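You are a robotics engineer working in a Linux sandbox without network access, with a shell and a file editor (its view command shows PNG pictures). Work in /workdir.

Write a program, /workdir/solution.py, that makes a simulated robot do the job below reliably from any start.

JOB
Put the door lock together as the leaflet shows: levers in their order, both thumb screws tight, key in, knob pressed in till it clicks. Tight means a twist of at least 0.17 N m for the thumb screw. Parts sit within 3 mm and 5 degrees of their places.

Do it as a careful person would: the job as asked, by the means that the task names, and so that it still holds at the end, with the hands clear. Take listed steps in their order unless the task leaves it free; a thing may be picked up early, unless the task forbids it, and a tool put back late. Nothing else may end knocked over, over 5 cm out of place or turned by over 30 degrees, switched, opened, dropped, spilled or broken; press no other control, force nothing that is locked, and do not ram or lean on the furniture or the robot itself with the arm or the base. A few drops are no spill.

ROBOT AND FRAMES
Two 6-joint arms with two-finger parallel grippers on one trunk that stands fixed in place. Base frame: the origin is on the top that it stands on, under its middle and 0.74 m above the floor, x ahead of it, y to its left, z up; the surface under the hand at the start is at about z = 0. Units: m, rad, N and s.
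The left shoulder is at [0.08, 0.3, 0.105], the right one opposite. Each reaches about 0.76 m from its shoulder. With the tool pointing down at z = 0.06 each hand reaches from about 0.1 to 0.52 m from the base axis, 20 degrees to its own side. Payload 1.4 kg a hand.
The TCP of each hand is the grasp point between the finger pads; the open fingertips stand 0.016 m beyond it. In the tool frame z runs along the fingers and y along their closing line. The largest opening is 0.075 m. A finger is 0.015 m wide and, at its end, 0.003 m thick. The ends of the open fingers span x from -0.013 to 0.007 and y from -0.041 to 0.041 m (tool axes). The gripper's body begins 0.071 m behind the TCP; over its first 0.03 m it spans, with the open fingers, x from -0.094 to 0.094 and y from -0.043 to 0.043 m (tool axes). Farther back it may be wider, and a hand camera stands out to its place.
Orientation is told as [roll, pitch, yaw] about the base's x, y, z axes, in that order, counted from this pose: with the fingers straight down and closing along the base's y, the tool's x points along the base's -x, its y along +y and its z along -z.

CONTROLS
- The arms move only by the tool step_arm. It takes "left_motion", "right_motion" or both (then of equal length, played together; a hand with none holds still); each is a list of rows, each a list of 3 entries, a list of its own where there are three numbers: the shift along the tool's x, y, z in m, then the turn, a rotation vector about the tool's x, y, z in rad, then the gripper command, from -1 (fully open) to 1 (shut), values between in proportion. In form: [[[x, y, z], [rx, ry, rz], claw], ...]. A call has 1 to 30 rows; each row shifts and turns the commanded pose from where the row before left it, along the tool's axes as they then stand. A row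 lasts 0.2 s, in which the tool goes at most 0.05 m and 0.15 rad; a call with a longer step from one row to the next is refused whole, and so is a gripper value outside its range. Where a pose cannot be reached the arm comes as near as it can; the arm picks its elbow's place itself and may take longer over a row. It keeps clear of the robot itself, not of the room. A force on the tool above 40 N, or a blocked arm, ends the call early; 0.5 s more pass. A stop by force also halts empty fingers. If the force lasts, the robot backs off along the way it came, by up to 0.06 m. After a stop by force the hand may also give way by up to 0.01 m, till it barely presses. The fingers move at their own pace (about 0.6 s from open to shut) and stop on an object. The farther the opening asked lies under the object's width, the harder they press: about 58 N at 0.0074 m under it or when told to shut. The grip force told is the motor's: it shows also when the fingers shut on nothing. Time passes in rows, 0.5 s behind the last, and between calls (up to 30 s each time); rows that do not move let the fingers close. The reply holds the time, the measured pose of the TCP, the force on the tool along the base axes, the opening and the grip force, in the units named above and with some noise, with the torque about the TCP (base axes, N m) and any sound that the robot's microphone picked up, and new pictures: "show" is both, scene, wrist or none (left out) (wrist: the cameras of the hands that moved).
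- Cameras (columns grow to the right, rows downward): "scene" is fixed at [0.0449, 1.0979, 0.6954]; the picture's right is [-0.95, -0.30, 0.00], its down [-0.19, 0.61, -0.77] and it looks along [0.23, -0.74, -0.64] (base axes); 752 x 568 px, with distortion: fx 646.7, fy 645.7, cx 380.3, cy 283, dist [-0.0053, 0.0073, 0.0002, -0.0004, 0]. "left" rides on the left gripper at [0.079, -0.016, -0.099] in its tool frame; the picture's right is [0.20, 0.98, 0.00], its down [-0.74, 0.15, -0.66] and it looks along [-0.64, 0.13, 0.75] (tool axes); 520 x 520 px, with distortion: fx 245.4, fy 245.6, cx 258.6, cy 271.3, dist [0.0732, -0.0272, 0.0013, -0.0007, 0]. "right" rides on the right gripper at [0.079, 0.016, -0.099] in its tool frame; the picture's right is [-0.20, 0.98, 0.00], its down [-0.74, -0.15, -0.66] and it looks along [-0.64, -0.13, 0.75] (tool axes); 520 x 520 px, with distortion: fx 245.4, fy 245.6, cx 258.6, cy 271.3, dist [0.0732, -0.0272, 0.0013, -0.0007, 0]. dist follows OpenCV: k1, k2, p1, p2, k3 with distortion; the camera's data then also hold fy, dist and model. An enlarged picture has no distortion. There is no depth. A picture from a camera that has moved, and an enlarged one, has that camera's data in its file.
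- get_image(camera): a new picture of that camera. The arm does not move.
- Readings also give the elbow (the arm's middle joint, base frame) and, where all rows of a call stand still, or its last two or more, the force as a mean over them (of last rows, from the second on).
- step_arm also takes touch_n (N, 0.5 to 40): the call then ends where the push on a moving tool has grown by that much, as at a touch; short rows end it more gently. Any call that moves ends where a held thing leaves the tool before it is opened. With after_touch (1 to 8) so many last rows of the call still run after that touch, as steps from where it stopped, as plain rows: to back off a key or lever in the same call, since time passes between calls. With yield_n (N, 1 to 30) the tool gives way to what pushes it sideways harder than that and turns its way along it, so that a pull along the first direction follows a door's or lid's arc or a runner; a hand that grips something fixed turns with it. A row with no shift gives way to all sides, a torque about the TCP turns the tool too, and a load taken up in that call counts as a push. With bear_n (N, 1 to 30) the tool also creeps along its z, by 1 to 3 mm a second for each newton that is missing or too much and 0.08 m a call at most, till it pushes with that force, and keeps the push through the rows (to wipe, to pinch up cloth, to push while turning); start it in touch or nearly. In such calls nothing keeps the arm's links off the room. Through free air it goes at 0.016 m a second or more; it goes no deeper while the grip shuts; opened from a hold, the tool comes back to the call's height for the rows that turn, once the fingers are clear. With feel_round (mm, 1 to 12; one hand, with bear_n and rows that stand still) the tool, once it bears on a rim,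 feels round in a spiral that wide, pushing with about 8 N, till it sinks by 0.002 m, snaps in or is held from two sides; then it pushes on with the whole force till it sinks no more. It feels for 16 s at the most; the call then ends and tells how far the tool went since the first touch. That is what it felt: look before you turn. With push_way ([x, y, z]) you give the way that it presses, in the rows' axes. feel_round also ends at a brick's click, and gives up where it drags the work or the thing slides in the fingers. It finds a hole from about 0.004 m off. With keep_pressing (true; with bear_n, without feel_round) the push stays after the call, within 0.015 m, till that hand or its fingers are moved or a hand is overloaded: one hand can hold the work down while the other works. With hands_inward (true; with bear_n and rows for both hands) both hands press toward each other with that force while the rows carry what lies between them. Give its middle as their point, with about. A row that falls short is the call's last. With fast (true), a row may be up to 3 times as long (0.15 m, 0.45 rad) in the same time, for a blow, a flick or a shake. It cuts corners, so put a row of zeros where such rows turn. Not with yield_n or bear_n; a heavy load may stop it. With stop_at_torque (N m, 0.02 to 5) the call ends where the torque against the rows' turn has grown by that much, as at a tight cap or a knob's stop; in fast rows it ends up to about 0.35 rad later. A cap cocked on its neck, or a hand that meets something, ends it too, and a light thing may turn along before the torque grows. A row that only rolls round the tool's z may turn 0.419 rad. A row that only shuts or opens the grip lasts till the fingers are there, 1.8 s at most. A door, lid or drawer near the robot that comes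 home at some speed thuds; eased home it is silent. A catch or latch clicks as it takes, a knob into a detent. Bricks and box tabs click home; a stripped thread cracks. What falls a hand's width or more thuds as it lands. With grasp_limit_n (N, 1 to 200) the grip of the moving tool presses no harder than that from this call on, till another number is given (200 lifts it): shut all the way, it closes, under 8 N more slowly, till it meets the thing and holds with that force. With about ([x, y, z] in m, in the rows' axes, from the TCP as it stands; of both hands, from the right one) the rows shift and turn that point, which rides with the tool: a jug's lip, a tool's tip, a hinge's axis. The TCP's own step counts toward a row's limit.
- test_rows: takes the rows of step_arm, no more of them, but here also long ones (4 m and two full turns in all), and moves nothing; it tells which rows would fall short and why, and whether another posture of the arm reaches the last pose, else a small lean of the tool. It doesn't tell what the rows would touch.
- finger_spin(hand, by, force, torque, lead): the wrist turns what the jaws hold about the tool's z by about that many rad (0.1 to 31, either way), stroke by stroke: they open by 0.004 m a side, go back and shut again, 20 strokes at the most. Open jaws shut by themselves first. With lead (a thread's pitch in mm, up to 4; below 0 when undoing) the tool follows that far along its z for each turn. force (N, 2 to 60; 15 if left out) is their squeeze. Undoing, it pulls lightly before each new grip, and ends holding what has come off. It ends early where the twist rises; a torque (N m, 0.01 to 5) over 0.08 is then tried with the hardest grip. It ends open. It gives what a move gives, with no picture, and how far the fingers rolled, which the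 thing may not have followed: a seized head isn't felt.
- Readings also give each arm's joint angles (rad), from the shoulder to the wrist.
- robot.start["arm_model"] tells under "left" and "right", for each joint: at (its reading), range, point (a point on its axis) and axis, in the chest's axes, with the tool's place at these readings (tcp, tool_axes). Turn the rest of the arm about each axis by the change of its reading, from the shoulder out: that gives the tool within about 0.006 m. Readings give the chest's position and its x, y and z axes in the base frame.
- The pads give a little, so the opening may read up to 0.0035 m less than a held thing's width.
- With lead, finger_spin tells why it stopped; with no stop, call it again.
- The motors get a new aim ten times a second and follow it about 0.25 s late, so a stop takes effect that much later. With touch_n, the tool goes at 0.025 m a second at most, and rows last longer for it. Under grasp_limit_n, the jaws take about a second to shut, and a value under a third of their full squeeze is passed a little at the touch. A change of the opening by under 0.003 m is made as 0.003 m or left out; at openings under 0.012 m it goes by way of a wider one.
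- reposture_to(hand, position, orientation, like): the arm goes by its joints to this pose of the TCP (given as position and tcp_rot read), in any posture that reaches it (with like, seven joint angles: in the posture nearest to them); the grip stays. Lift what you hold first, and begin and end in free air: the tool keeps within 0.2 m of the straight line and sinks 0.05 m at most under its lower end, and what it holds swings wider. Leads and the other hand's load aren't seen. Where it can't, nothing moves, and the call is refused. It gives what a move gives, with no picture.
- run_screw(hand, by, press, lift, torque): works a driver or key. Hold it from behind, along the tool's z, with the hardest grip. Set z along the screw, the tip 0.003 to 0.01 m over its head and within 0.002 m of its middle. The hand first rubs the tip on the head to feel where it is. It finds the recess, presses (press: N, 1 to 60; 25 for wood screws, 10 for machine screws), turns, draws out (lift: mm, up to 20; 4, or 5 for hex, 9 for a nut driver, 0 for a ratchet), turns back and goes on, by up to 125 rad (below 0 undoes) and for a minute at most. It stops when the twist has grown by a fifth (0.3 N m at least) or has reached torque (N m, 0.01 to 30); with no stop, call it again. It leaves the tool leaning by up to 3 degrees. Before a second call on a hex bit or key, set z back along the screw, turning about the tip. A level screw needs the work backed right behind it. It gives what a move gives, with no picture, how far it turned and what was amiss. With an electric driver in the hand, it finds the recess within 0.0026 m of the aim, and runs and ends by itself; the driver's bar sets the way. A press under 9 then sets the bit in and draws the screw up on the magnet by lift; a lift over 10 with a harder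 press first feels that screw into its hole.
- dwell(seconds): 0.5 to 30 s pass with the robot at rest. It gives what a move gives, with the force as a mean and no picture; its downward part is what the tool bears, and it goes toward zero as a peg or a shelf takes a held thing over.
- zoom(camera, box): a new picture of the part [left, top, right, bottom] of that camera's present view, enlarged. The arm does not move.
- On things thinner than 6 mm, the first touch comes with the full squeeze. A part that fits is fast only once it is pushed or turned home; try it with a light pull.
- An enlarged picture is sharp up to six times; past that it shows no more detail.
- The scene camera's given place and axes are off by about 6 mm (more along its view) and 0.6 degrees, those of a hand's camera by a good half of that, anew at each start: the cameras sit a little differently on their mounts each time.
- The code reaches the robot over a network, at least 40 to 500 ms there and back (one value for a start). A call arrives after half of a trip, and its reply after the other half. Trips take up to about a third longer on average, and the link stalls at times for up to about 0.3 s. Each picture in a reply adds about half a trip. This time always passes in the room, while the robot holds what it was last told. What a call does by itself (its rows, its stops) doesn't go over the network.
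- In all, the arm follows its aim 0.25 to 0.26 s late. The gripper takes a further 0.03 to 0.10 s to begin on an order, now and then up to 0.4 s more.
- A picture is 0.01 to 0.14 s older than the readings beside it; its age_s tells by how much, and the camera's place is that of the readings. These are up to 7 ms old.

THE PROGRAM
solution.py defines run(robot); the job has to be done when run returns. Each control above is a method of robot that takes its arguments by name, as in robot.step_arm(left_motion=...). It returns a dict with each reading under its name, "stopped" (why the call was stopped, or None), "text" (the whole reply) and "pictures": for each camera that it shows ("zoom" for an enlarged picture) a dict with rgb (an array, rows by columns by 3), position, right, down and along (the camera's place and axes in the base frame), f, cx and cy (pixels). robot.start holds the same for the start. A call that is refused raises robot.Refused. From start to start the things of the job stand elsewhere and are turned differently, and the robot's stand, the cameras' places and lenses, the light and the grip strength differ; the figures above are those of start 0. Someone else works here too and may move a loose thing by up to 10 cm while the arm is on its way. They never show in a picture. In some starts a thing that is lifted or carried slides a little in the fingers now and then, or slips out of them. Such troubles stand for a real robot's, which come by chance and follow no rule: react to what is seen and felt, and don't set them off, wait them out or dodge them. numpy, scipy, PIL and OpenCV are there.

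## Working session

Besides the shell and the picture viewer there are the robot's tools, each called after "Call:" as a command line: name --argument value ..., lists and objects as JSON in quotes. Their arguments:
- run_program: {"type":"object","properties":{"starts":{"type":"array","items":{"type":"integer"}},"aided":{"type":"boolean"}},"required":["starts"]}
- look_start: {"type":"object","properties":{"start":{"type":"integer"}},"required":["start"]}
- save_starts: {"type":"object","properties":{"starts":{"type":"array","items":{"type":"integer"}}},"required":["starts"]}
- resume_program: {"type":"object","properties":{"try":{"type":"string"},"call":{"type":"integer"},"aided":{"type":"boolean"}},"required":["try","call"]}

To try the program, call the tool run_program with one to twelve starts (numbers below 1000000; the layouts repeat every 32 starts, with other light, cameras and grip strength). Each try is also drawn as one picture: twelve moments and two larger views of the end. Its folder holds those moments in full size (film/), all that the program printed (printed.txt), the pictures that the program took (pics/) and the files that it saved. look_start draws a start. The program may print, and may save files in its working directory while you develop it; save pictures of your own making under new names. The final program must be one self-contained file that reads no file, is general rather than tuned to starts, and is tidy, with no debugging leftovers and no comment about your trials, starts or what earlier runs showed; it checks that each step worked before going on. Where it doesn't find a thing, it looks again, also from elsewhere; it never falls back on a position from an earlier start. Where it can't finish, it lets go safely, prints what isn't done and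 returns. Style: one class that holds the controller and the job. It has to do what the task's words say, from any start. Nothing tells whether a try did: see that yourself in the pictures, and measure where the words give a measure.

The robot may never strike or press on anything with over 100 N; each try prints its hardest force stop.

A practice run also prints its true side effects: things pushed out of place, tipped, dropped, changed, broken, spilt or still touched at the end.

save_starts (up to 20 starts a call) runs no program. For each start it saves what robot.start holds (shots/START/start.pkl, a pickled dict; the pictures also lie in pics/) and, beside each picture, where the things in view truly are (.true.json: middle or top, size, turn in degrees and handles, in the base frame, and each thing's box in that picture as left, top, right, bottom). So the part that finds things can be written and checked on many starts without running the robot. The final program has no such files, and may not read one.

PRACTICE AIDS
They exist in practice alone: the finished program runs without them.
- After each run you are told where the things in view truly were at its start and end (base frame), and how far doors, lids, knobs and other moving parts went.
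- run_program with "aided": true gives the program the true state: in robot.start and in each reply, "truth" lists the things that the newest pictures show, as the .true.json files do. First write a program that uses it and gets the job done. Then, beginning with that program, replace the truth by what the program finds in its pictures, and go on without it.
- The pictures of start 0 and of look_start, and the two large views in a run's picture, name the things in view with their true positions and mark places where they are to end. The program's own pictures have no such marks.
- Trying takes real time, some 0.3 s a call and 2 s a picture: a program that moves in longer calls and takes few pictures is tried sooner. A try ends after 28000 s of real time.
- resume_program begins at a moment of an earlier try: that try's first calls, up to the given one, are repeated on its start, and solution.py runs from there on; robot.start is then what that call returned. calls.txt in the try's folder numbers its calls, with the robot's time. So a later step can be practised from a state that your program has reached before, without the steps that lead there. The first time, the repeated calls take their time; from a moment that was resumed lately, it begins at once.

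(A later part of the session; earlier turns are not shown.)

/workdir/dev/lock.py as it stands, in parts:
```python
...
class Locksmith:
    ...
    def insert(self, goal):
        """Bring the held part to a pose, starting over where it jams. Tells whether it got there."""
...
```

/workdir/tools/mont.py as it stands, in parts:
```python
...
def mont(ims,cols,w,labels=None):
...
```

```bash
cd /workdir && awk '/PLAN spring 0/{f=1} /PLAN spring 1/{f=0} f' runs/034_start20/log.txt | grep -vE "^  shake|^   \[" | cut -c1-110 | head -70;  awk '/PLAN spring 0/{f=1} /PLAN spring 1/{f=0} f' runs/034_start20/log.txt | tail -22 | cut -c1-250
```

```text
PLAN spring 0 final at [-48.8 180.3   4.9] tip [-1.8  0.  18.5] w 11.0+6 lean 2/0 goal [-71.  26.  18. 127.   
  anchor 297 True [ 1.  -1.   1.6]
  grasp 298 spring score 0.38 n 89 [-0.2 -2.  -0. ] [ 0.2 -0.1  1.2]
  grasp 301 spring score 0.47 n 88 [-2.7 -0.5 -0. ] [ 0.1 -1.1 -1.5]
TAKE -> True gap 9.8
  anchor 313 True [ 0.3 -0.4  0.5]
  see_grip 314 spring score 0.28 n 56 [-2.3  0.6 -0. ] [-0.1  0.3 -1.3]
  WATCH 317 off [-1.1  1.9 27. ] [4.8 0.8 0.1] L [-0.6  0.3 -0. ] 
  WATCH 318 off [-1.1  1.9 27. ] [4.7 0.8 0.1] L [-0.   0.   0.1] 
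  dip 34 -> 31  lag 17
  WATCH 321 off [ 2.6  1.5 19.6] [ 3.4 -0.6  0.2] L [ 0.3 -0.   0.4] 
  WATCH 323 off [ 3.4  0.8 19.7] [ 3.4 -0.8 -0.1] L [ 0.4 -0.  -0.4] 
  WATCH 325 off [ 2.9  0.  19.5] [ 3.1 -0.7 -0.1] L [ 0.1 -0.1 -0. ] 
  WATCH 327 off [ 3.2  1.1 19.7] [ 3.4 -0.8  0. ] L [-0.5  0.3  0.2] 
  WATCH 329 off [ 3.2  1.1 19.6] [ 3.4 -0.8  0. ] L [ 0.6 -0.1 -0.1] 
  WATCH 330 off [ 3.2  1.  19.6] [ 3.4 -0.8  0. ] L [-0. -0.  0.] 
  dip 26 -> 29  lag 17
  WATCH 333 off [ 3.4 -0.7 11.9] [ 1.8 -1.   0.1] L [0.  0.1 0.4] 
  dip 21 -> 21  lag 14
  WATCH 336 off [ 0.5 -0.7  5.8] [ 1.  -0.2  0. ] L [-0.7 -0.2 -0.3] 
  dip 22 -> 9 HELD lag 39
  WATCH 340 off [0.  0.1 3.6] [ 0.7 -0.1  0.3] L [0.3 0.2 0.8] 
  dip 22 -> 1 HELD lag 35
  WATCH 343 off [ 1.9 -1.2  3.5] [ 0.4 -0.7  0.2] L [-0.1 -0.1 -0.1] 
  dip -16 -> -16  lag -14
  WATCH 345 off [ 1.8 -0.   6.9] [ 1.2 -0.6  0.2] L [-0.3 -0.1 -1.2] 
  WATCH 347 off [-0.3  1.   6.7] [1.4 0.  0.2] L [0.6 0.1 0.3] 
  WATCH 348 off [-0.2  0.9  6.6] [1.4 0.  0.2] L [ 0. -0. -0.] 
  dip 23 -> 12 HELD lag 35
  WATCH 351 off [-0.2  0.1  3.6] [ 0.7 -0.1  0.2] L [-0.2  0.1  1.2] 
  dip 24 -> 3 HELD lag 35
  WATCH 354 off [ 1.3 -1.   3.3] [ 0.3 -0.5  0.1] L [ 0.1 -0.1 -0.5] 
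  dip -16 -> -15  lag -21
  WATCH 357 off [1.2 0.  6.6] [ 1.1 -0.5  0.1] L [-0. -0. -1.] 
  WATCH 359 off [-0.1  0.7  7.1] [ 1.3 -0.   0.1] L [0.5 0.1 0.6] 
  WATCH 361 off [-0.4  1.4  7. ] [ 1.5  0.  -0.1] L [-1.1 -0.  -0.1] 
  WATCH 362 off [-0.3  1.5  7. ] [ 1.5  0.  -0.1] L [ 0.1  0.1 -0. ] 
  dip 25 -> 14 HELD lag 36
  WATCH 365 off [-0.2  0.6  3.5] [ 0.8 -0.1 -0.1] L [-0.   0.   0.9] 
  dip 23 -> 11 HELD lag 40
  WATCH 370 off [ 3.1 -1.5  3.4] [-0.3 -1.2  0.1] L [ 0.7 -0.2  0.1] 
  dip -17 -> -22  lag -15
  WATCH 373 off [1.6 1.3 5.8] [ 1.1 -0.7  0.1] L [ 0.1 -0.  -1.5] 
  WATCH 375 off [ 0.1 -0.9  5.3] [ 0.5 -0.2  0. ] L [-0.2  0.3  0.4] 
  WATCH 377 off [ 0.2 -0.9  5.3] [ 0.6 -0.2  0.2] L [-0.3 -0.2 -0.1] 
  WATCH 379 off [0.1 0.6 5.1] [ 0.9 -0.2  0.2] L [0.1 0.1 0.2] 
  WATCH 381 off [ 0.4 -1.8  5.1] [ 0.4 -0.2  0.2] L [-0.5 -0.2 -0.1] 
  WATCH 383 off [ 0.2 -0.6  5. ] [ 0.6 -0.2  0.2] L [-0.  0.  0.] 
  WATCH 384 off [ 0.2 -0.6  4.9] [ 0.6 -0.2  0.2] L [ 0.1  0.  -0.1] 
  dip 22 -> 12 HELD lag 35
  WATCH 387 off [ 0.4 -1.   3.5] [ 0.1 -0.3  0.2] L [-0.2  0.3  1.1] 
  dip 21 -> 0 HELD lag 35
  WATCH 390 off [ 3.9 -3.8  3.2] [-0.5 -1.4 -0.3] L [ 1.2 -0.3 -0.3] 
  dip -17 -> -28  lag -12
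  WATCH 393 off [1.9 0.1 9.1] [ 1.4 -0.7 -0.4] L [-0.  -0.1 -1.1] 
  WATCH 395 off [0.4 2.  8.7] [ 1.9 -0.2 -0.4] L [-0.2  0.2  0.5] 
  WATCH 396 off [0.4 2.  8.7] [ 1.9 -0.2 -0.4] L [-0.   0.   0.1] 
  dip 31 -> 22 HELD lag 38
  WATCH 400 off [0.6 0.6 3.3] [ 0.7 -0.4 -0.4] L [0.1 0.1 0.7] 
  dip 23 -> 2 HELD lag 35
  WATCH 403 off [ 2.5 -1.2  3.3] [ 0.2 -1.  -0.2] L [-0.  -0.1 -0.1] 
  dip -17 -> -16  lag -15
  anchor 407 True [0.3 0.4 0.4]
  see_grip 408 spring score 0.27 n 55 [0.  0.1 0. ] [-0.  -0.4 -0.6]
  WATCH 411 off [ 0.8 -1.1 25.9] [ 4.1  0.4 -0.1] L [ 0.3 -0.4  0. ] 
  WATCH 412 off [ 0.8 -1.1 26. ] [ 4.1  0.4 -0.1] L [-0.  -0.   0.1] 
  dip 29 -> 30  lag 13
  WATCH 415 off [ 3.1  0.5 18.4] [ 3.2 -0.5  0.1] L [0.3 0.3 0.2] 
  WATCH 416 off [ 3.1  0.5 18.4] [ 3.2 -0.5  0.1] L [-0.  0.  0.] 
  dip 22 -> 27  lag 9
  shake [ 0. -0.  0.  0.  2. -1.] miss [-0. -2.  2. -0. -3. -5.]
   [591] step 2  z45.2 F[-4.6  0.1  5.4] T-0.02 gap9.8 g56  
  dip 22 -> 2 HELD lag 34
  WATCH 592 off [1.5 0.4 3.4] [ 0.7 -0.9 -0.2] L [-0.2 -0.   0.2] 
   [593] step 6  z48.5 F[5.7 1.2 0.7] T0.01 gap9.8 g56  
   [594] step 1  z49.5 F[ 5.3  1.3 -0.7] T0.01 gap9.8 g56  
  dip -16 -> -15  lag -22
   [595] step 6  z67.3 F[ 0.3  0.7 -3.6] T0.00 gap9.8 g56  
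INSERT -> False
   [596] step 30  z85.5 F[-1.2 -4.3  7.9] T0.36 gap9.8 g56  
   [597] step 7  z87.0 F[ -8.7 -12.6  19.5] T1.29 gap9.8 g56  left hand out of reach, approached as far as the arm can: row 6 (row 6: the arm would meet the robot's body; short by 0.005 m and 0.0 rad)
TRAVEL failed
   [598] repo 0 {'hand': 'left', 'position': [0.2734065183429667, 0.5237978315646654, 0.08814998943161612], 'like': [-1.3196234743917248, 0.29222441889470613, 0.0, 3.0106149701371736, -1.490186583038022, 0.7188904357239921, 2.018497279445576], 'orien
   [599] step 11  z88.2 F[-7.9 -8.  18. ] T0.98 gap9.8 g56  left hand out of reach, approached as far as the arm can: row 7 (row 7: the arm would meet the robot's body; short by 0.004 m and 0.017 rad)
TRAVEL failed
LET GO spring True
   [600] step 3  z88.3 F[-5.4 -6.6 10.7] T0.60 gap9.8 g56  
   [601] step 3  z89.6 F[-5.5 -5.5 11.7] T0.45 gap15.4 g0  
   [602] step 3  z94.0 F[-6.9 -7.8 19.6] T0.76 gap28.3 g0  
   [603] step 7  z108.1 F[-0.9  0.2 -4.5] T-0.04 gap29.4 g0  
   [604] step 5  z117.5 F[-0.5  3.3 -4.1] T-0.04 gap29.4 g0  
   [605] step 3  z123.4 F[-1.   4.3 -2.7] T-0.06 gap29.4 g0  
```

```bash
cd /workdir && python - <<'EOF'
import cv2,sys
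sys.path.insert(0,'tools'); from mont import mont
fs=['034_start20/ov/0298_grasp','034_start20/ov/0301_grasp','034_start20/ov/0314_see_grip','034_start20/ov/0343_watch','034_start17/ov/0220_see_grip','034_start17/ov/0249_locate']
ims=[cv2.imread('runs/%s.jpg'%f) for f in fs]
cv2.imwrite('view/m.jpg',mont(ims,3,620,fs))
EOF
```

```text
(no output)
```

View /workdir/view/m.jpg

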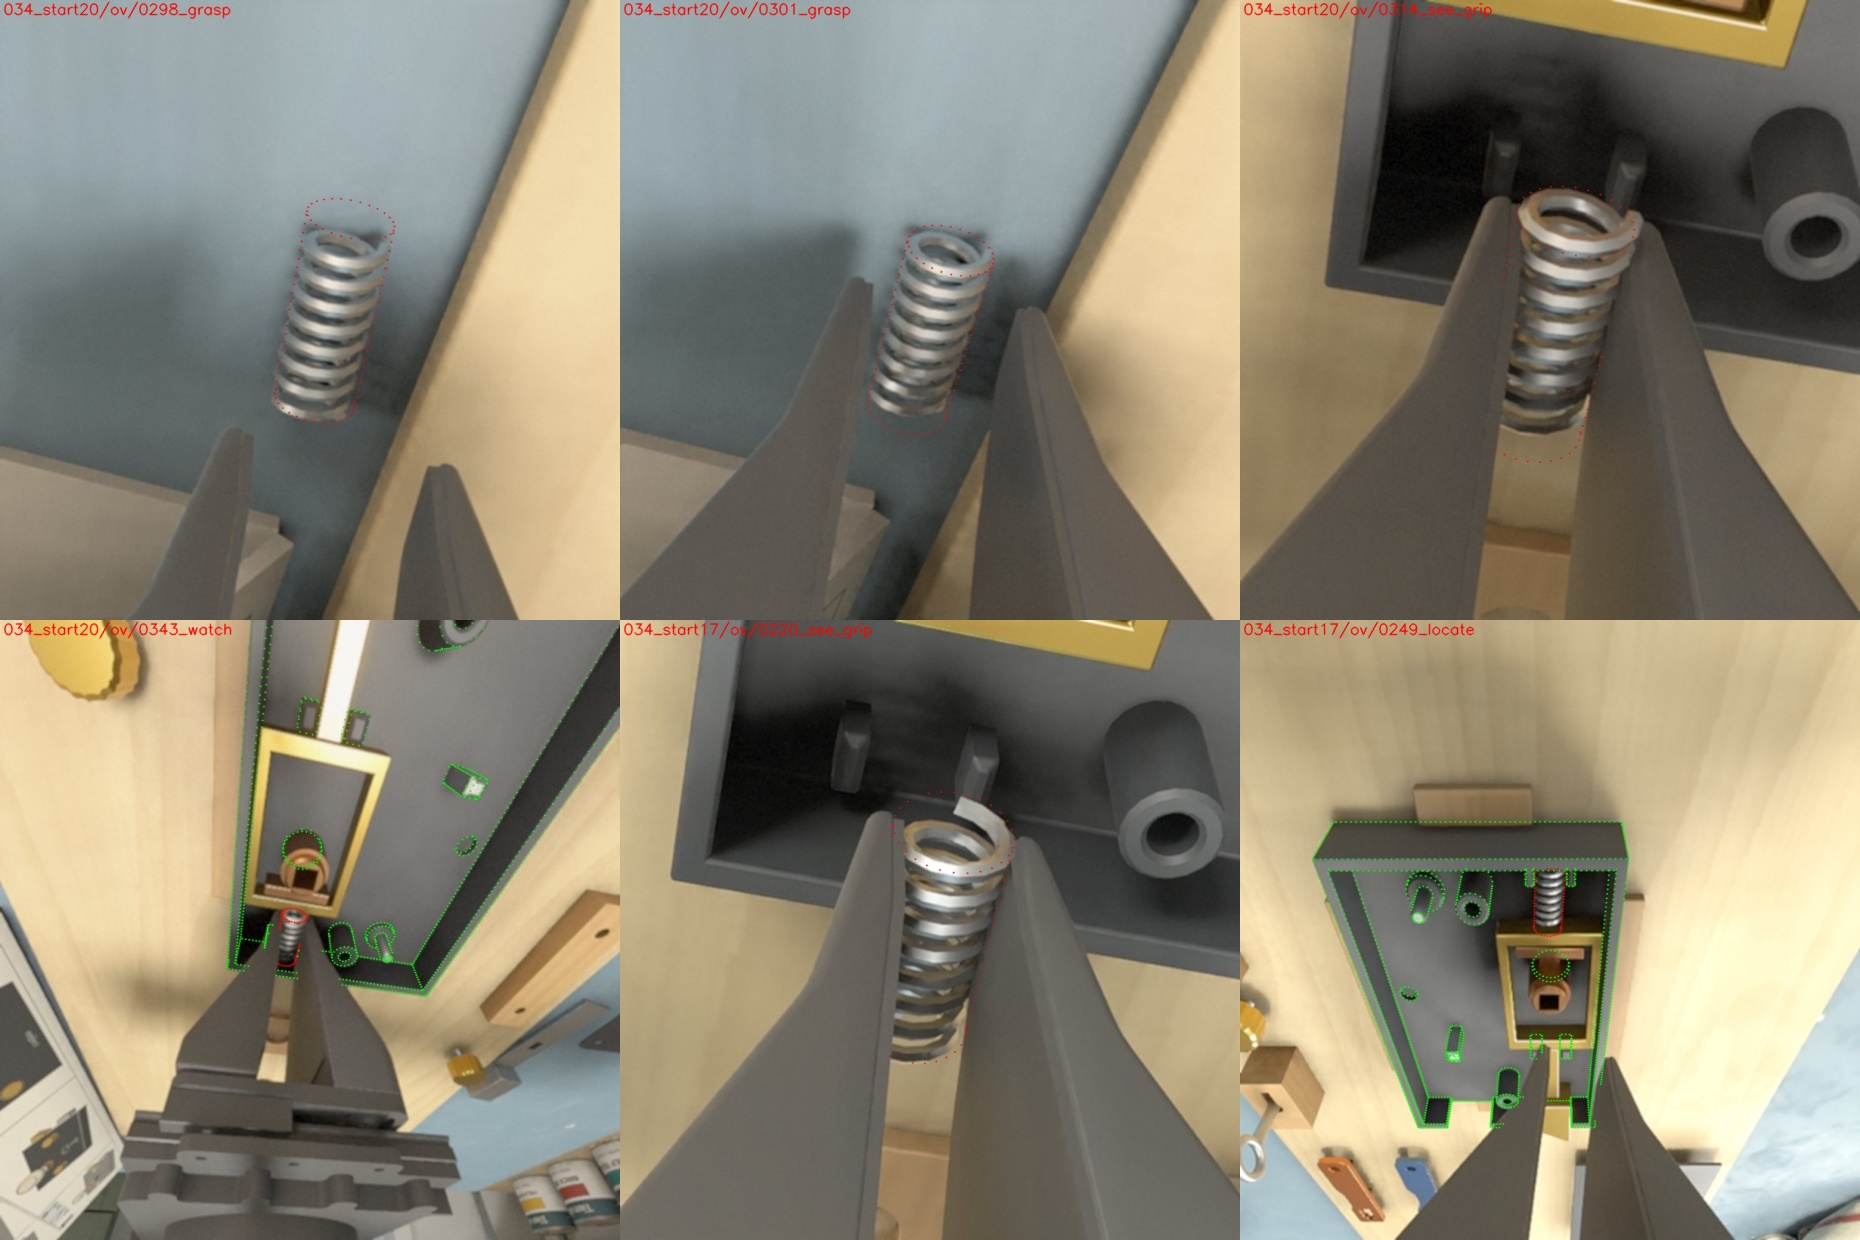

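```bash
cd /workdir && wc -l src/*.py && ls runs | tail -10
```

```text
    85 src/p0_head.py
   196 src/p1_shapes.py
   175 src/p2_parts.py
   184 src/p3_vision.py
   292 src/p4_ctrl.py
   386 src/p5_see.py
   440 src/p6_work.py
   106 src/p7_job.py
  1864 total
028_start7
029_start7
030_start7
031_start7
032_start10
032_start4
033_start10
033_start13
034_start17
034_start20
```

```bash
cd /workdir && cat src/p6_work.py
```

```text
    # ------------------------------------------------------------ choosing a grip

    def rate(self, name, tools, slack, rise):
        """What it costs to hold a part with the tool at these poses (by grip, last) and to come there from so far above."""
        cost = np.full(tools.shape[:-2], np.inf)
        openings = np.round(self.parts[name].widths + slack + np.zeros(cost.shape), 3)
        live = np.flatnonzero((tools[..., 2, 2] < -0.25) & (np.abs(tools[..., 2, 1]) < 0.45) & (tools[..., 2, 3] > TABLE))
        if len(live):
            tools, openings = tools.reshape(-1, 4, 4)[live], openings.ravel()[live]
            q, reached = self.solve(tools, margin=0.06)
            above, high = self.solve(pose(rise * Z) @ tools, q)
            room = np.zeros(len(live))
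            for opening in np.unique(openings[reached & high]):
                some = reached & high & (openings == opening)
                room[some] = self.clearance(q[some], opening, [name], 0.005)
            edge = np.minimum(np.minimum(q, above) - self.limits[:, 0], self.limits[:, 1] - np.maximum(q, above))
            strain = np.sum(np.maximum(1 - edge / 0.3, 0) ** 2, -1) + (np.arccos(np.clip(-tools[:, 2, 2], -1, 1)) / 0.45) ** 2
            strain += (np.maximum(0.02 - self.elbow_room(q), 0) / 0.01) ** 2
            cost.ravel()[live] = np.where(room > 0.4 * MM, strain + 2.5 * MM / np.maximum(room, 0.4 * MM) + (tools[:, 2, 1] / 0.15) ** 2, np.inf)
        return cost

    def takings(self, name, place, onward):
        """For each grip, the best way to take a part from a pose: its cost, the tool's pose and the jaws' slack.
        Where room is short, the jaws come down narrower, aslant, off the middle or less deep."""
        part = self.parts[name]
        tools, extra = (place @ part.turns)[:, None] @ part.grips, 0
        if len(part.turns) == 1:
            skews = pose(TIP * Z) @ spun(np.outer((0, -9, 9, -18, 18), X) * DEG) @ pose(-TIP * Z)
            tools = pose(np.outer((0, 1, 1, 2, 2), Z) * 1.5 * MM)[:, None] @ tools @ skews[:, None]
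            extra = np.array([0, 1.5, 1.5, 3, 3])[:, None]
        elif name == 'knob':  # the jaws square up its spindle, however it has rolled
            rolls = np.arange(0, 360, 18)
            tools = (place @ spun(np.outer(rolls, Z) * DEG))[:, None] @ part.grips
            extra = np.where((rolls % 90 > 0)[:, None] & (part.widths > 0.02), np.inf, 0)
        each = np.arange(len(part.grips))
        best = NS(cost=np.full(len(each), np.inf), tool=tools[0].copy(), slack=np.zeros(len(each)))
        tight = [(10, side * aside, up, price) for aside, up, price in ((4, 0, 3), (4.5, 1.5, 5), (6, 1.5, 8), (8, 2, 12)) for side in (1, -1)]
        for slack, aside, up, price in [(14, 0, 0, 0), (6, 0, 0, 1.5)] + tight:
            if (best.cost + onward).min() > price + 5:
                tried = pose(up * MM * Z) @ tools @ pose(aside * MM * Y)
                costs = self.rate(name, tried, slack * MM, 0.025) + extra + price
                gain = costs.min(0) < best.cost
                best.cost[gain], best.tool[gain] = costs.min(0)[gain], tried[costs.argmin(0), each][gain]
                best.slack[gain] = slack * MM
        return best

    def settings(self, name):
        """For each grip, the best way to let a part go in the lock: its cost and the part's pose."""
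        part = self.parts[name]
        drops = np.array([0, 1.5, 3, 5, 8] if name == 'spring' or 'lever' in name else [0]) * MM
        rise = pose(part.proud * Z * ('screw' in name))
        places = (pose(np.outer(drops, Z))[:, None] @ part.seat @ part.turns[::1 + len(part.turns) // 48]).reshape(-1, 4, 4)
        costs = self.rate(name, rise @ places[:, None] @ part.grips, self.berth(), self.entry(name, part.seat) + 0.008)
        costs += np.repeat(drops / 0.004, len(places) // len(drops))[:, None]
        return costs.min(0), places[costs.argmin(0)]

    def berth(self):
        """How much the jaws open to let a part go in the lock."""
        return 0.014 if 'cover' in self.seated else 0.005

    def entry(self, name, place):
        """How far above a pose a part is clear of everything."""
        heights = np.arange(0, 0.06, MM)
        near = self.room(carry(pose(np.outer(heights, Z)) @ place, self.parts[name].shape.skin), [name], 0.005).min(1) < 4.2 * MM
        return heights[near].max(initial=2 * MM) - MM

    def stages(self, name):
        """Poses in which a part can be put down on a free spot of the board, to be taken anew."""
        part, places = self.parts[name], []
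        spots = np.mgrid[-0.36:0.37:0.015, -0.14:0.15:0.015, 0.003:0.004].reshape(3, -1).T
        free = [distance(shape, carry(inv(place), spots), part.shape.size / 2 + 0.035)
                for shape, place in self.known(name) if shape is not self.fixed[1][0]]
        free = np.minimum(np.min(free, 0), ((0.4, 0.19) - np.abs(spots[:, :2])).min(1))
        handy = np.abs(norm(spots - self.foot[:3, 3]) - 0.33) / 5 + norm(spots) / 40
        spot = spots[np.argmax(free - handy)] * (1, 1, 0)
        for rest in part.rests:
            points = part.shape.tree.data @ rest.T
            middle, low = rest @ part.shape.middle, points[:, 2].min()
            if norm(np.ptp(points[points[:, 2] < low + MM], axis=0)) > middle[2] - low:  # it stays like this
                place = pose(spot - np.r_[middle[:2], low - 1.25 * MM], rest)
                places += list(nudged(place, np.outer(np.arange(0, 360, 30) * DEG, np.eye(6)[5]), spot))
        return np.array(places)

    def plan(self, name, failures):
        """How to take a part and where to let it go: in the lock, or first on the board if no one grip serves for both.
        After failures other grips get their turn. Gives None if the hand cannot take the part."""
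        part, place = self.parts[name], self.things[name][1]
        setting, goals = self.settings(name)
        ways = self.takings(name, place, setting)
        taking, tools = ways.cost + self.chance.random(len(ways.cost)) * 3 * failures, ways.tool
        final = (ways.cost + setting + part.costs).min() < 14
        if not final:
            stages = self.stages(name)
            between = self.rate(name, stages[:, None] @ part.grips, 0.01, 0.025) + part.costs / 2
            onward = setting
            for _ in range(2):
                costs = between + (between + onward).min(1, keepdims=True) + 6
                onward = np.minimum(setting, costs.min(0))
            final = (taking + setting).min() <= (taking + costs.min(0)).min()
            if not final:
                setting, goals = costs.min(0), stages[costs.argmin(0)]
        total = taking + setting + part.costs
        for best in np.argsort(total)[:min(np.isfinite(total).sum(), 25)]:
            if self.allowed(np.array([self.above(tools[best], rise) for rise in (0.045, 0.02, 0)])):
                miss = twist_to(place @ part.turns @ part.grips[best], tools[best], tools[best, :3, 3])
                return NS(name=name, place=place @ part.turns[norm(miss * (9, 9, 9, 1, 1, 1)).argmin()], tool=tools[best], index=best,
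                          slack=ways.slack[best], goal=goals[best], final=final)
        return None

    # ------------------------------------------------------------ taking and placing

    def shift(self, goal, pace=0.004, free=True):
        """Move the tool straight to a pose."""
        return self.glide(self.line_to(goal), pace, free)

    def settle(self, goal):
        """Move the tool straight to a pose in free air and bring it to rest exactly there."""
        self.shift(goal)
        for _ in range(3):
            self.shake(self.solve(goal, self.q)[0])
            if norm((self.tool() - goal)[:3, 3]) < 2 * MM:
                break

    def lift(self, rise):
        """Draw the hand straight up by a vector, making up for the sag under a load."""
        goal = pose(rise) @ self.tool()
        for _ in range(3):
            self.glide(self.solve(pose(np.outer(np.arange(1, 6) / 5, (goal - self.tool())[:3, 3])) @ self.tool(), self.q, firm=0.3)[0], 0.005)
            if (goal - self.tool())[2, 3] < 4 * MM:
                break

    def above(self, tool, rise):
        """Joint angles with the tool so far above a pose, leaning if it must."""
        return self.solve(pose(rise * Z) @ tool, self.solve(tool)[0], firm=0.2, margin=0.05)[0]

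    def resight(self, view, name, expected, prior, others):
        """The fit of a part near an expected pose; `prior` holds the doubts in mm and degrees."""
        part = self.parts[name]
        shown = coiled(view, expected[:3, 3]) if name == 'spring' else view
        return self.track(shown, part.shape, expected, *prior, others)

    def grasp(self, plan):
        """Close the jaws on a part as planned, looking on the way down. Tells whether they hold it."""
        name, part = plan.name, self.parts[plan.name]
        place, tool, pad = plan.place, plan.tool, (TIP - 0.005) * Z
        grip, width = inv(part.grips[plan.index]), part.widths[plan.index]
        self.opening, self.clicked = min(width + plan.slack, WIDE), False
        if not self.travel(self.above(tool, 0.045)):
            return False
        self.anchor(self.look(place[:3, 3], 0.2))
        for rise in (0.014, 0.006):
            view = self.look(carry(place, part.shape.middle), part.shape.size / 2 + 0.025)
            fit = self.resight(view, name, place, ((3, 3, 0.1 if name == 'spring' else 1.5), (2, 2, 3)), self.in_the_way(view, name))
            if fit.score < part.clear:
                return False
            tool = nudged(tool, twist_to(place, fit.pose, carry(tool, pad)) * (1, 1, 1, 0, 0, 1), carry(tool, pad))
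            place = fit.pose
            self.note(name, place)
            self.settle(pose(rise * Z) @ tool)
        self.shift(tool, 0.003, False)
        lying = inv(self.tool()) @ place
        self.set_fingers(0)
        if not self.gripping(width):
            self.let_go(width + plan.slack)
            return False
        ball = width > 0.045  # the jaws square up anything else
        grip = nudged(grip, twist_to(grip, lying, pad) * (1, 0, 1, ball, 1, ball), pad)
        self.held = NS(name=name, shape=part.shape, grip=grip, index=plan.index, width=width, sag=0.0, score=0.0, sunk=False)
        self.forget(name)
        return True

    def take(self, plan):
        """Pick a part up and learn how the arm sags under it. Tells whether it is in the hand."""
        if not self.grasp(plan):
            return False
        unloaded, way = self.bias, plan.place[:3, 2] if plan.name == 'key' and plan.place[2, 2] > 0.9 else Z
        self.lift((self.entry(plan.name, self.tool() @ self.held.grip) + 0.016) * way)
        self.settle(self.tool())
        self.held.sag = self.bias - unloaded
        return self.holding()

    def straighten(self, plan):
        """Turn a part to its place where it stands. Tells whether the jaws got hold of it."""
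        if self.grasp(plan):
            tool = plan.goal @ inv(self.held.grip)
            self.shift(tool, 0.002, False)
            self.shake(self.solve(tool, self.q)[0], WRIST, False)
        return self.holding()

    def gripping(self, width):
        return abs(self.gap + MM - width) < min(4 * MM, width / 2)

    def holding(self):
        return self.held is not None and self.gripping(self.held.width)

    def let_go(self, opening):
        """Slacken the arm, open the jaws, a little at first so that nothing rolls off, and draw the hand up."""
        self.bias = self.bias - (self.held.sag if self.held else 0)
        if self.holding():
            self.play(np.linspace(self.command, self.q + self.bias, 4)[1:])
            self.note(self.held.name, self.tool() @ self.held.grip)
            self.set_fingers(self.held.width + 0.005)
        if opening > self.opening + MM:
            self.set_fingers(max(opening, self.gap + 0.004))
        self.held = None
        self.lift(0.03 * Z)

    def see_grip(self, view, doubts):
        """Measure how the part sits in the hand, with ever wider doubts (mm, degrees) while it seems to have slid."""
        held, tool, best = self.held, view.pose @ inv(self.lens()), None
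        others = [(shape, inv(tool) @ place) for shape, place in self.in_the_way(view, held.name)]
        least = self.parts[held.name].clear
        for shift, angle in doubts:
            prior = (shift, 0.3, 0.1 if held.name == 'spring' else shift), (1 + angle / 3, angle, 1 + angle / 3)
            fit = self.resight(altered(view, pose=self.lens()), held.name, held.grip, prior, others)
            best = fit if best is None or fit.score > 1.2 * best.score else best
            if best.score > max(1.3 * least, 0.8 * held.score):
                break
        if best.score > least:
            held.grip, held.score = best.pose, best.score

    def see_held(self):
        shape = self.held.shape
        self.see_grip(self.look(carry(self.tool() @ self.held.grip, shape.middle), shape.size / 2 + 0.015), ((2, 4), (5, 10)))

    def see_twice(self, near):
        """Measure how a part held aslant sits in the hand. The hand camera alone tells its lean poorly, and its turn worse."""
        held, place = self.held, self.tool() @ self.held.grip
        far = self.overlook(carry(place, 0.01 * Z))
        rolls = (0, -10, 10, -20, 20) if held.name == 'knob' else (0,)
        for views in ([far, near], [near])[far is None:]:
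            found = self.locate(held.name, views, place @ spun(np.outer(rolls, Z) * DEG))
            if found is not None:
                fit = refine(views[0], held.shape, found, spread(0.3, (0.3, 0.3, 8)), self.in_the_way(views[0], held.name), (2, 1, 0.7))
                if fit.score > self.parts[held.name].clear:
                    held.grip = inv(self.tool()) @ fit.pose
                    return

    def see_lock(self, view):
        """Correct the arm's model for the present posture by the lock alone, or by the board where the cover hides it."""
        veiled = self.held and self.held.name == 'cover'
        marks, shown = joined(self.fixed if veiled else self.lock(), self.tool()[:3, 3], 0.2), view
        if self.held:
            edges = outline(self.held.shape, view.pose @ inv(self.lens()) @ self.held.grip, view.pose[:3, 3])[0]
            shown = blanked(view, view.mask, edges, 1.3 * px_per_mm(view, marks.middle) + 2)
        fit = refine(shown, marks, np.eye(4), spread(1.5, 0.5), self.apart_from(view, marks), (3, 1.5, 1, 0.7), self.local)
        seen = fit.score > 0.3 and norm(carry(inv(fit.pose) @ self.local, marks.middle) - marks.middle) < 5 * MM
        if seen:
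            self.local, view.pose = inv(fit.pose) @ self.local, inv(fit.pose) @ view.pose
        self.blind = 0 if seen else self.blind + 1
        if self.blind > 20:
            raise Stuck('the lock is no longer seen in its place')
        return seen

    def see_board(self, view):
        """Note how the board lies under the case, which has some play between its battens."""
        marks = joined(self.fixed[1:], self.case.middle, 0.2)
        fit = refine(view, marks, np.eye(4), spread((1, 1, 0.01), (0.005, 0.005, 0.5)), self.apart_from(view, marks), (2, 1, 0.7))
        if fit.score > 0.4:
            self.fixed[1:] = [(shape, fit.pose @ place) for shape, place in self.fixed[1:]]

    def watch(self):
        """See the lock and the part in the hand in one picture; gives the part's pose."""
        held, view = self.held, self.look(self.case.middle, 0.12)
        aslant = held.name == 'knob' or 'screw' in held.name and held.grip[2, 2] > -0.9
        if not (aslant or held.sunk or held.name == 'spring'):
            self.see_grip(view, ((0.7, 1), (2.5, 4)))
        self.see_lock(view)
        if aslant and not held.sunk:
            self.see_twice(view)
        return self.tool() @ held.grip

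    def over(self, goal, level, q=None):
        """Joint angles that put the held part's foot so far over its goal; only shoulder and wrist are moved for it."""
        q, free, weight = np.array(self.q if q is None else q), (SHOULDER + WRIST) > 0, np.array([1, 1, 1, 0.005, 0.005, 0.05])
        for _ in range(3):
            tool, axes, points = self.arm(q, self.way)
            at = carry(tool @ self.held.grip, self.held.foot)
            miss = twist_to(tool @ self.held.grip, pose(level * Z) @ goal, at)
            q[free] += np.linalg.lstsq(self.jacobian(axes, points, at)[:, free] * weight[:, None], miss * weight, rcond=None)[0]
        return q

    def height(self, goal):
        """How far the held part's foot is seen to stand above its goal."""
        return (carry(self.watch(), self.held.foot) - carry(goal, self.held.foot))[2]

    def line_up(self, goal, sill):
        """Trim the wrist till the shoulder's arc takes the held part through the point so far above its goal."""
        held = self.held
        for trim in range(9):
            height = self.height(goal)
            q = self.over(goal, sill)
            meets = self.arm(np.where(SHOULDER, q, self.q), self.way)[0] @ held.grip
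            if norm((carry(meets, held.sole) - carry(goal, held.sole))[:, :2]).max() > (0.3 + 0.07 * trim) * MM:
                self.shake(q, WRIST)
            elif height < sill + 7 * MM:
                return
            if height > sill + 7 * MM or height < sill + 1.5 * MM:
                self.dip(self.over(goal, sill + 4 * MM)[1], True)

    def sink(self, goal, sill, doubt):
        """Lower the held part by stages, jiggling it where it catches. Gives the height at which it stays, 0 if it is in."""
        proud, caught = self.parts[self.held.name].proud, 0
        height = self.height(goal)
        for _ in range(12):
            level = max(min(height - 6 * MM, sill - 3 * MM), -3 * MM)
            free = self.dip(self.over(goal, level)[1])
            height, caught = self.height(goal), (caught + 1) * (not free)
            self.held.sunk = self.held.name in ('key', 'knob') and height < 0.018
            if height < proud + (-MM, 0.8 * MM, 1.6 * MM + doubt)[caught]:
                return 0.0
            if caught == 2 or not self.holding():
                break
            if caught:
                self.shake(self.over(goal, height), WRIST, False, 4, 0.015)
            else:
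                self.shake(self.over(goal, max(height - 3 * MM, 0)), WRIST, False)
        return height

    def lower(self, goal):
        """Lower the held part to a pose from above, lining it up by sight. Tells whether it got there."""
        held, part = self.held, self.parts[self.held.name]
        heights = carry(goal, held.shape.skin)[:, 2]
        held.sole = held.shape.skin[heights < heights.min() + 2 * MM]
        held.foot, sill = (held.sole.min(0) + held.sole.max(0)) / 2, part.sill - (goal - part.seat)[2, 3]
        square = pose(0.016 * Z * (held.name == 'knob')) @ goal  # the shoulder's arc leans the part, except here
        for _ in range(3):
            grip = held.grip
            hover = self.over(goal, max(sill, self.entry(held.name, goal) - 2 * MM) + 0.009, self.solve(square @ inv(grip), self.q)[0])
            self.glide(hover[None], 0.005)
            self.shake(hover)
            self.watch()
            if norm(turn_of(held.grip @ inv(grip))) < 3 * DEG:
                break
        aim = pose(part.lead) @ goal
        for attempt in range(5):
            if not self.holding():
                break
            self.line_up(aim, sill)
            sill = self.sink(goal if attempt == 0 else aim, sill, 0.3 * MM * attempt)
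            if not sill:
                return True
            aim = pose(part.lead * (sill > 0.01) + 0.5 * MM * attempt ** 0.6 * turn(2.4 * attempt * Z)[:, 0]) @ goal
            self.dip(self.over(aim, sill + 4 * MM)[1], True)
        return False

    def insert(self, goal):
        """Bring the held part to a pose, starting over where it jams. Tells whether it got there."""
        held = self.held
        for _ in range(3):
            if self.travel(self.above(goal @ inv(held.grip), self.entry(held.name, goal) + 0.018)) and self.holding():
                self.anchor(self.look(self.case.middle, 0.16), 4, 1.5)
                self.see_held()
                if self.lower(goal):
                    return True
            if not self.holding():
                break
            held.sunk = False
            self.lift((self.entry(held.name, self.tool() @ held.grip) + 0.012) * Z)
        return False

    def put_down(self, goal=None):
        """Set the held part down on the board and let it go, in the handiest pose if none is given."""
        held = self.held
        if goal is None:
            stages = self.stages(held.name)
            goal = stages[self.rate(held.name, stages[:, None] @ self.parts[held.name].grips, 0.01, 0.025)[:, held.index].argmin()]
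        if any(self.holding() and self.travel(self.above(goal @ inv(held.grip), 0.03)) for _ in range(2)):
            self.anchor(self.look(goal[:3, 3], 0.2))
            self.see_held()
            self.settle(pose(0.009 * Z) @ goal @ inv(held.grip))
            self.shift(pose(-2 * MM * Z) @ goal @ inv(held.grip), 0.002, False)
        self.let_go(held.width + 0.018)

    def locate(self, name, views, guesses):
        """The pose of a part that fits best to some views, starting from each guess; or None."""
        part, found = self.parts[name], []
        for place in guesses:
            prior, scores = spread(1.5, 2, part.sway), []
            for k, view in enumerate(views + views[:-1]):
                shown = coiled(view, place[:3, 3]) if name == 'spring' else view
                fit = refine(shown, part.shape, place, prior, self.in_the_way(view, name), (3, 1.5, 1, 0.7)[k // len(views):])
                place, prior = fit.pose, loosened(fit.info, spread(0.3, 0.2, part.sway))
                scores.append(fit.score)
            found.append((np.mean(scores[-len(views):]), place))
        score, place = max(found, key=lambda each: each[0])
        return place if score > part.clear else None

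    def sits(self, name, proud, leeway):
        """Look whether a part sits in its place, or at most so far above it; in doubt, look from other sides too."""
        part, left, views, place = self.parts[name], self.things[name][1], [], None
        middle = carry(part.seat, part.shape.middle)
        seat = part.seat @ part.turns[norm(twist_to(part.seat @ part.turns, left, middle)[:, 3:]).argmin()]
        for attempt in range(3):
            view = self.view_of(middle, 0.2, 0.12, 35, views, [name]) if attempt else self.look(self.case.middle, 0.12)
            if view and (self.anchor(view) if attempt else self.see_lock(view)):
                views.append(view)
                place = self.locate(name, views, (seat, left, pose(0.004 * Z) @ seat))
                if place is not None:
                    self.note(name, place)
                    miss = twist_to(seat, place, middle)
                    miss[2] -= np.clip(miss[2], 0, proud)
                    miss *= (0.7, 0.7, 1, 0.6, 0.6, 1) if name == 'key' else 1  # it leans in its hole
                    tilt = norm(np.cross(seat[:3, 2], place[:3, 2])) if part.fold == np.inf else norm(miss[3:])
                    if norm(miss[:3]) < 2.2 * MM * leeway and tilt < 4 * DEG * leeway:
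                        self.note(name, pose(np.clip((place - seat)[2, 3], 0, proud) * Z) @ seat)
                        self.see_board(view)
                        return True
        if place is None:
            self.forget(name)
        return False

    def fit_part(self, name):
        """Put a part in its place, finding it again and taking it anew where that is needed."""
        part, last, failures = self.parts[name], None, 0
        for _ in range(8):
            if name not in self.things:
                part.sure = part.clear * max(1.2, 1 + 0.2 * failures)
                self.find_parts(last)
            if name not in self.things:
                raise Stuck(f'the {name} was not found')
            last, plan = carry(self.things[name][1], part.shape.middle), self.plan(name, failures)
            caught = name == 'key' and norm(last - carry(part.seat, part.shape.middle)) < 0.006  # its bit is under the cover
            taken = plan is not None and (self.straighten(plan) if caught else self.take(plan))
            if taken and not (plan.final or caught):
                self.put_down(plan.goal)
            elif taken and (caught or self.insert(plan.goal)):
                self.let_go(self.held.width + self.berth())
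                if self.sits(name, part.proud + 2 * MM * (part.proud > 2 * MM), min(1 + 0.15 * failures, 1.4)):
                    self.seated.append(name)
                    return
            elif self.holding():
                self.put_down()
            else:
                self.forget(name)
                if self.held:
                    self.let_go(WIDE / 2)
            failures += not taken or plan.final
            last = self.tool()[:3, 3] if taken else last
        raise Stuck(f'the {name} would not go into its place')
```

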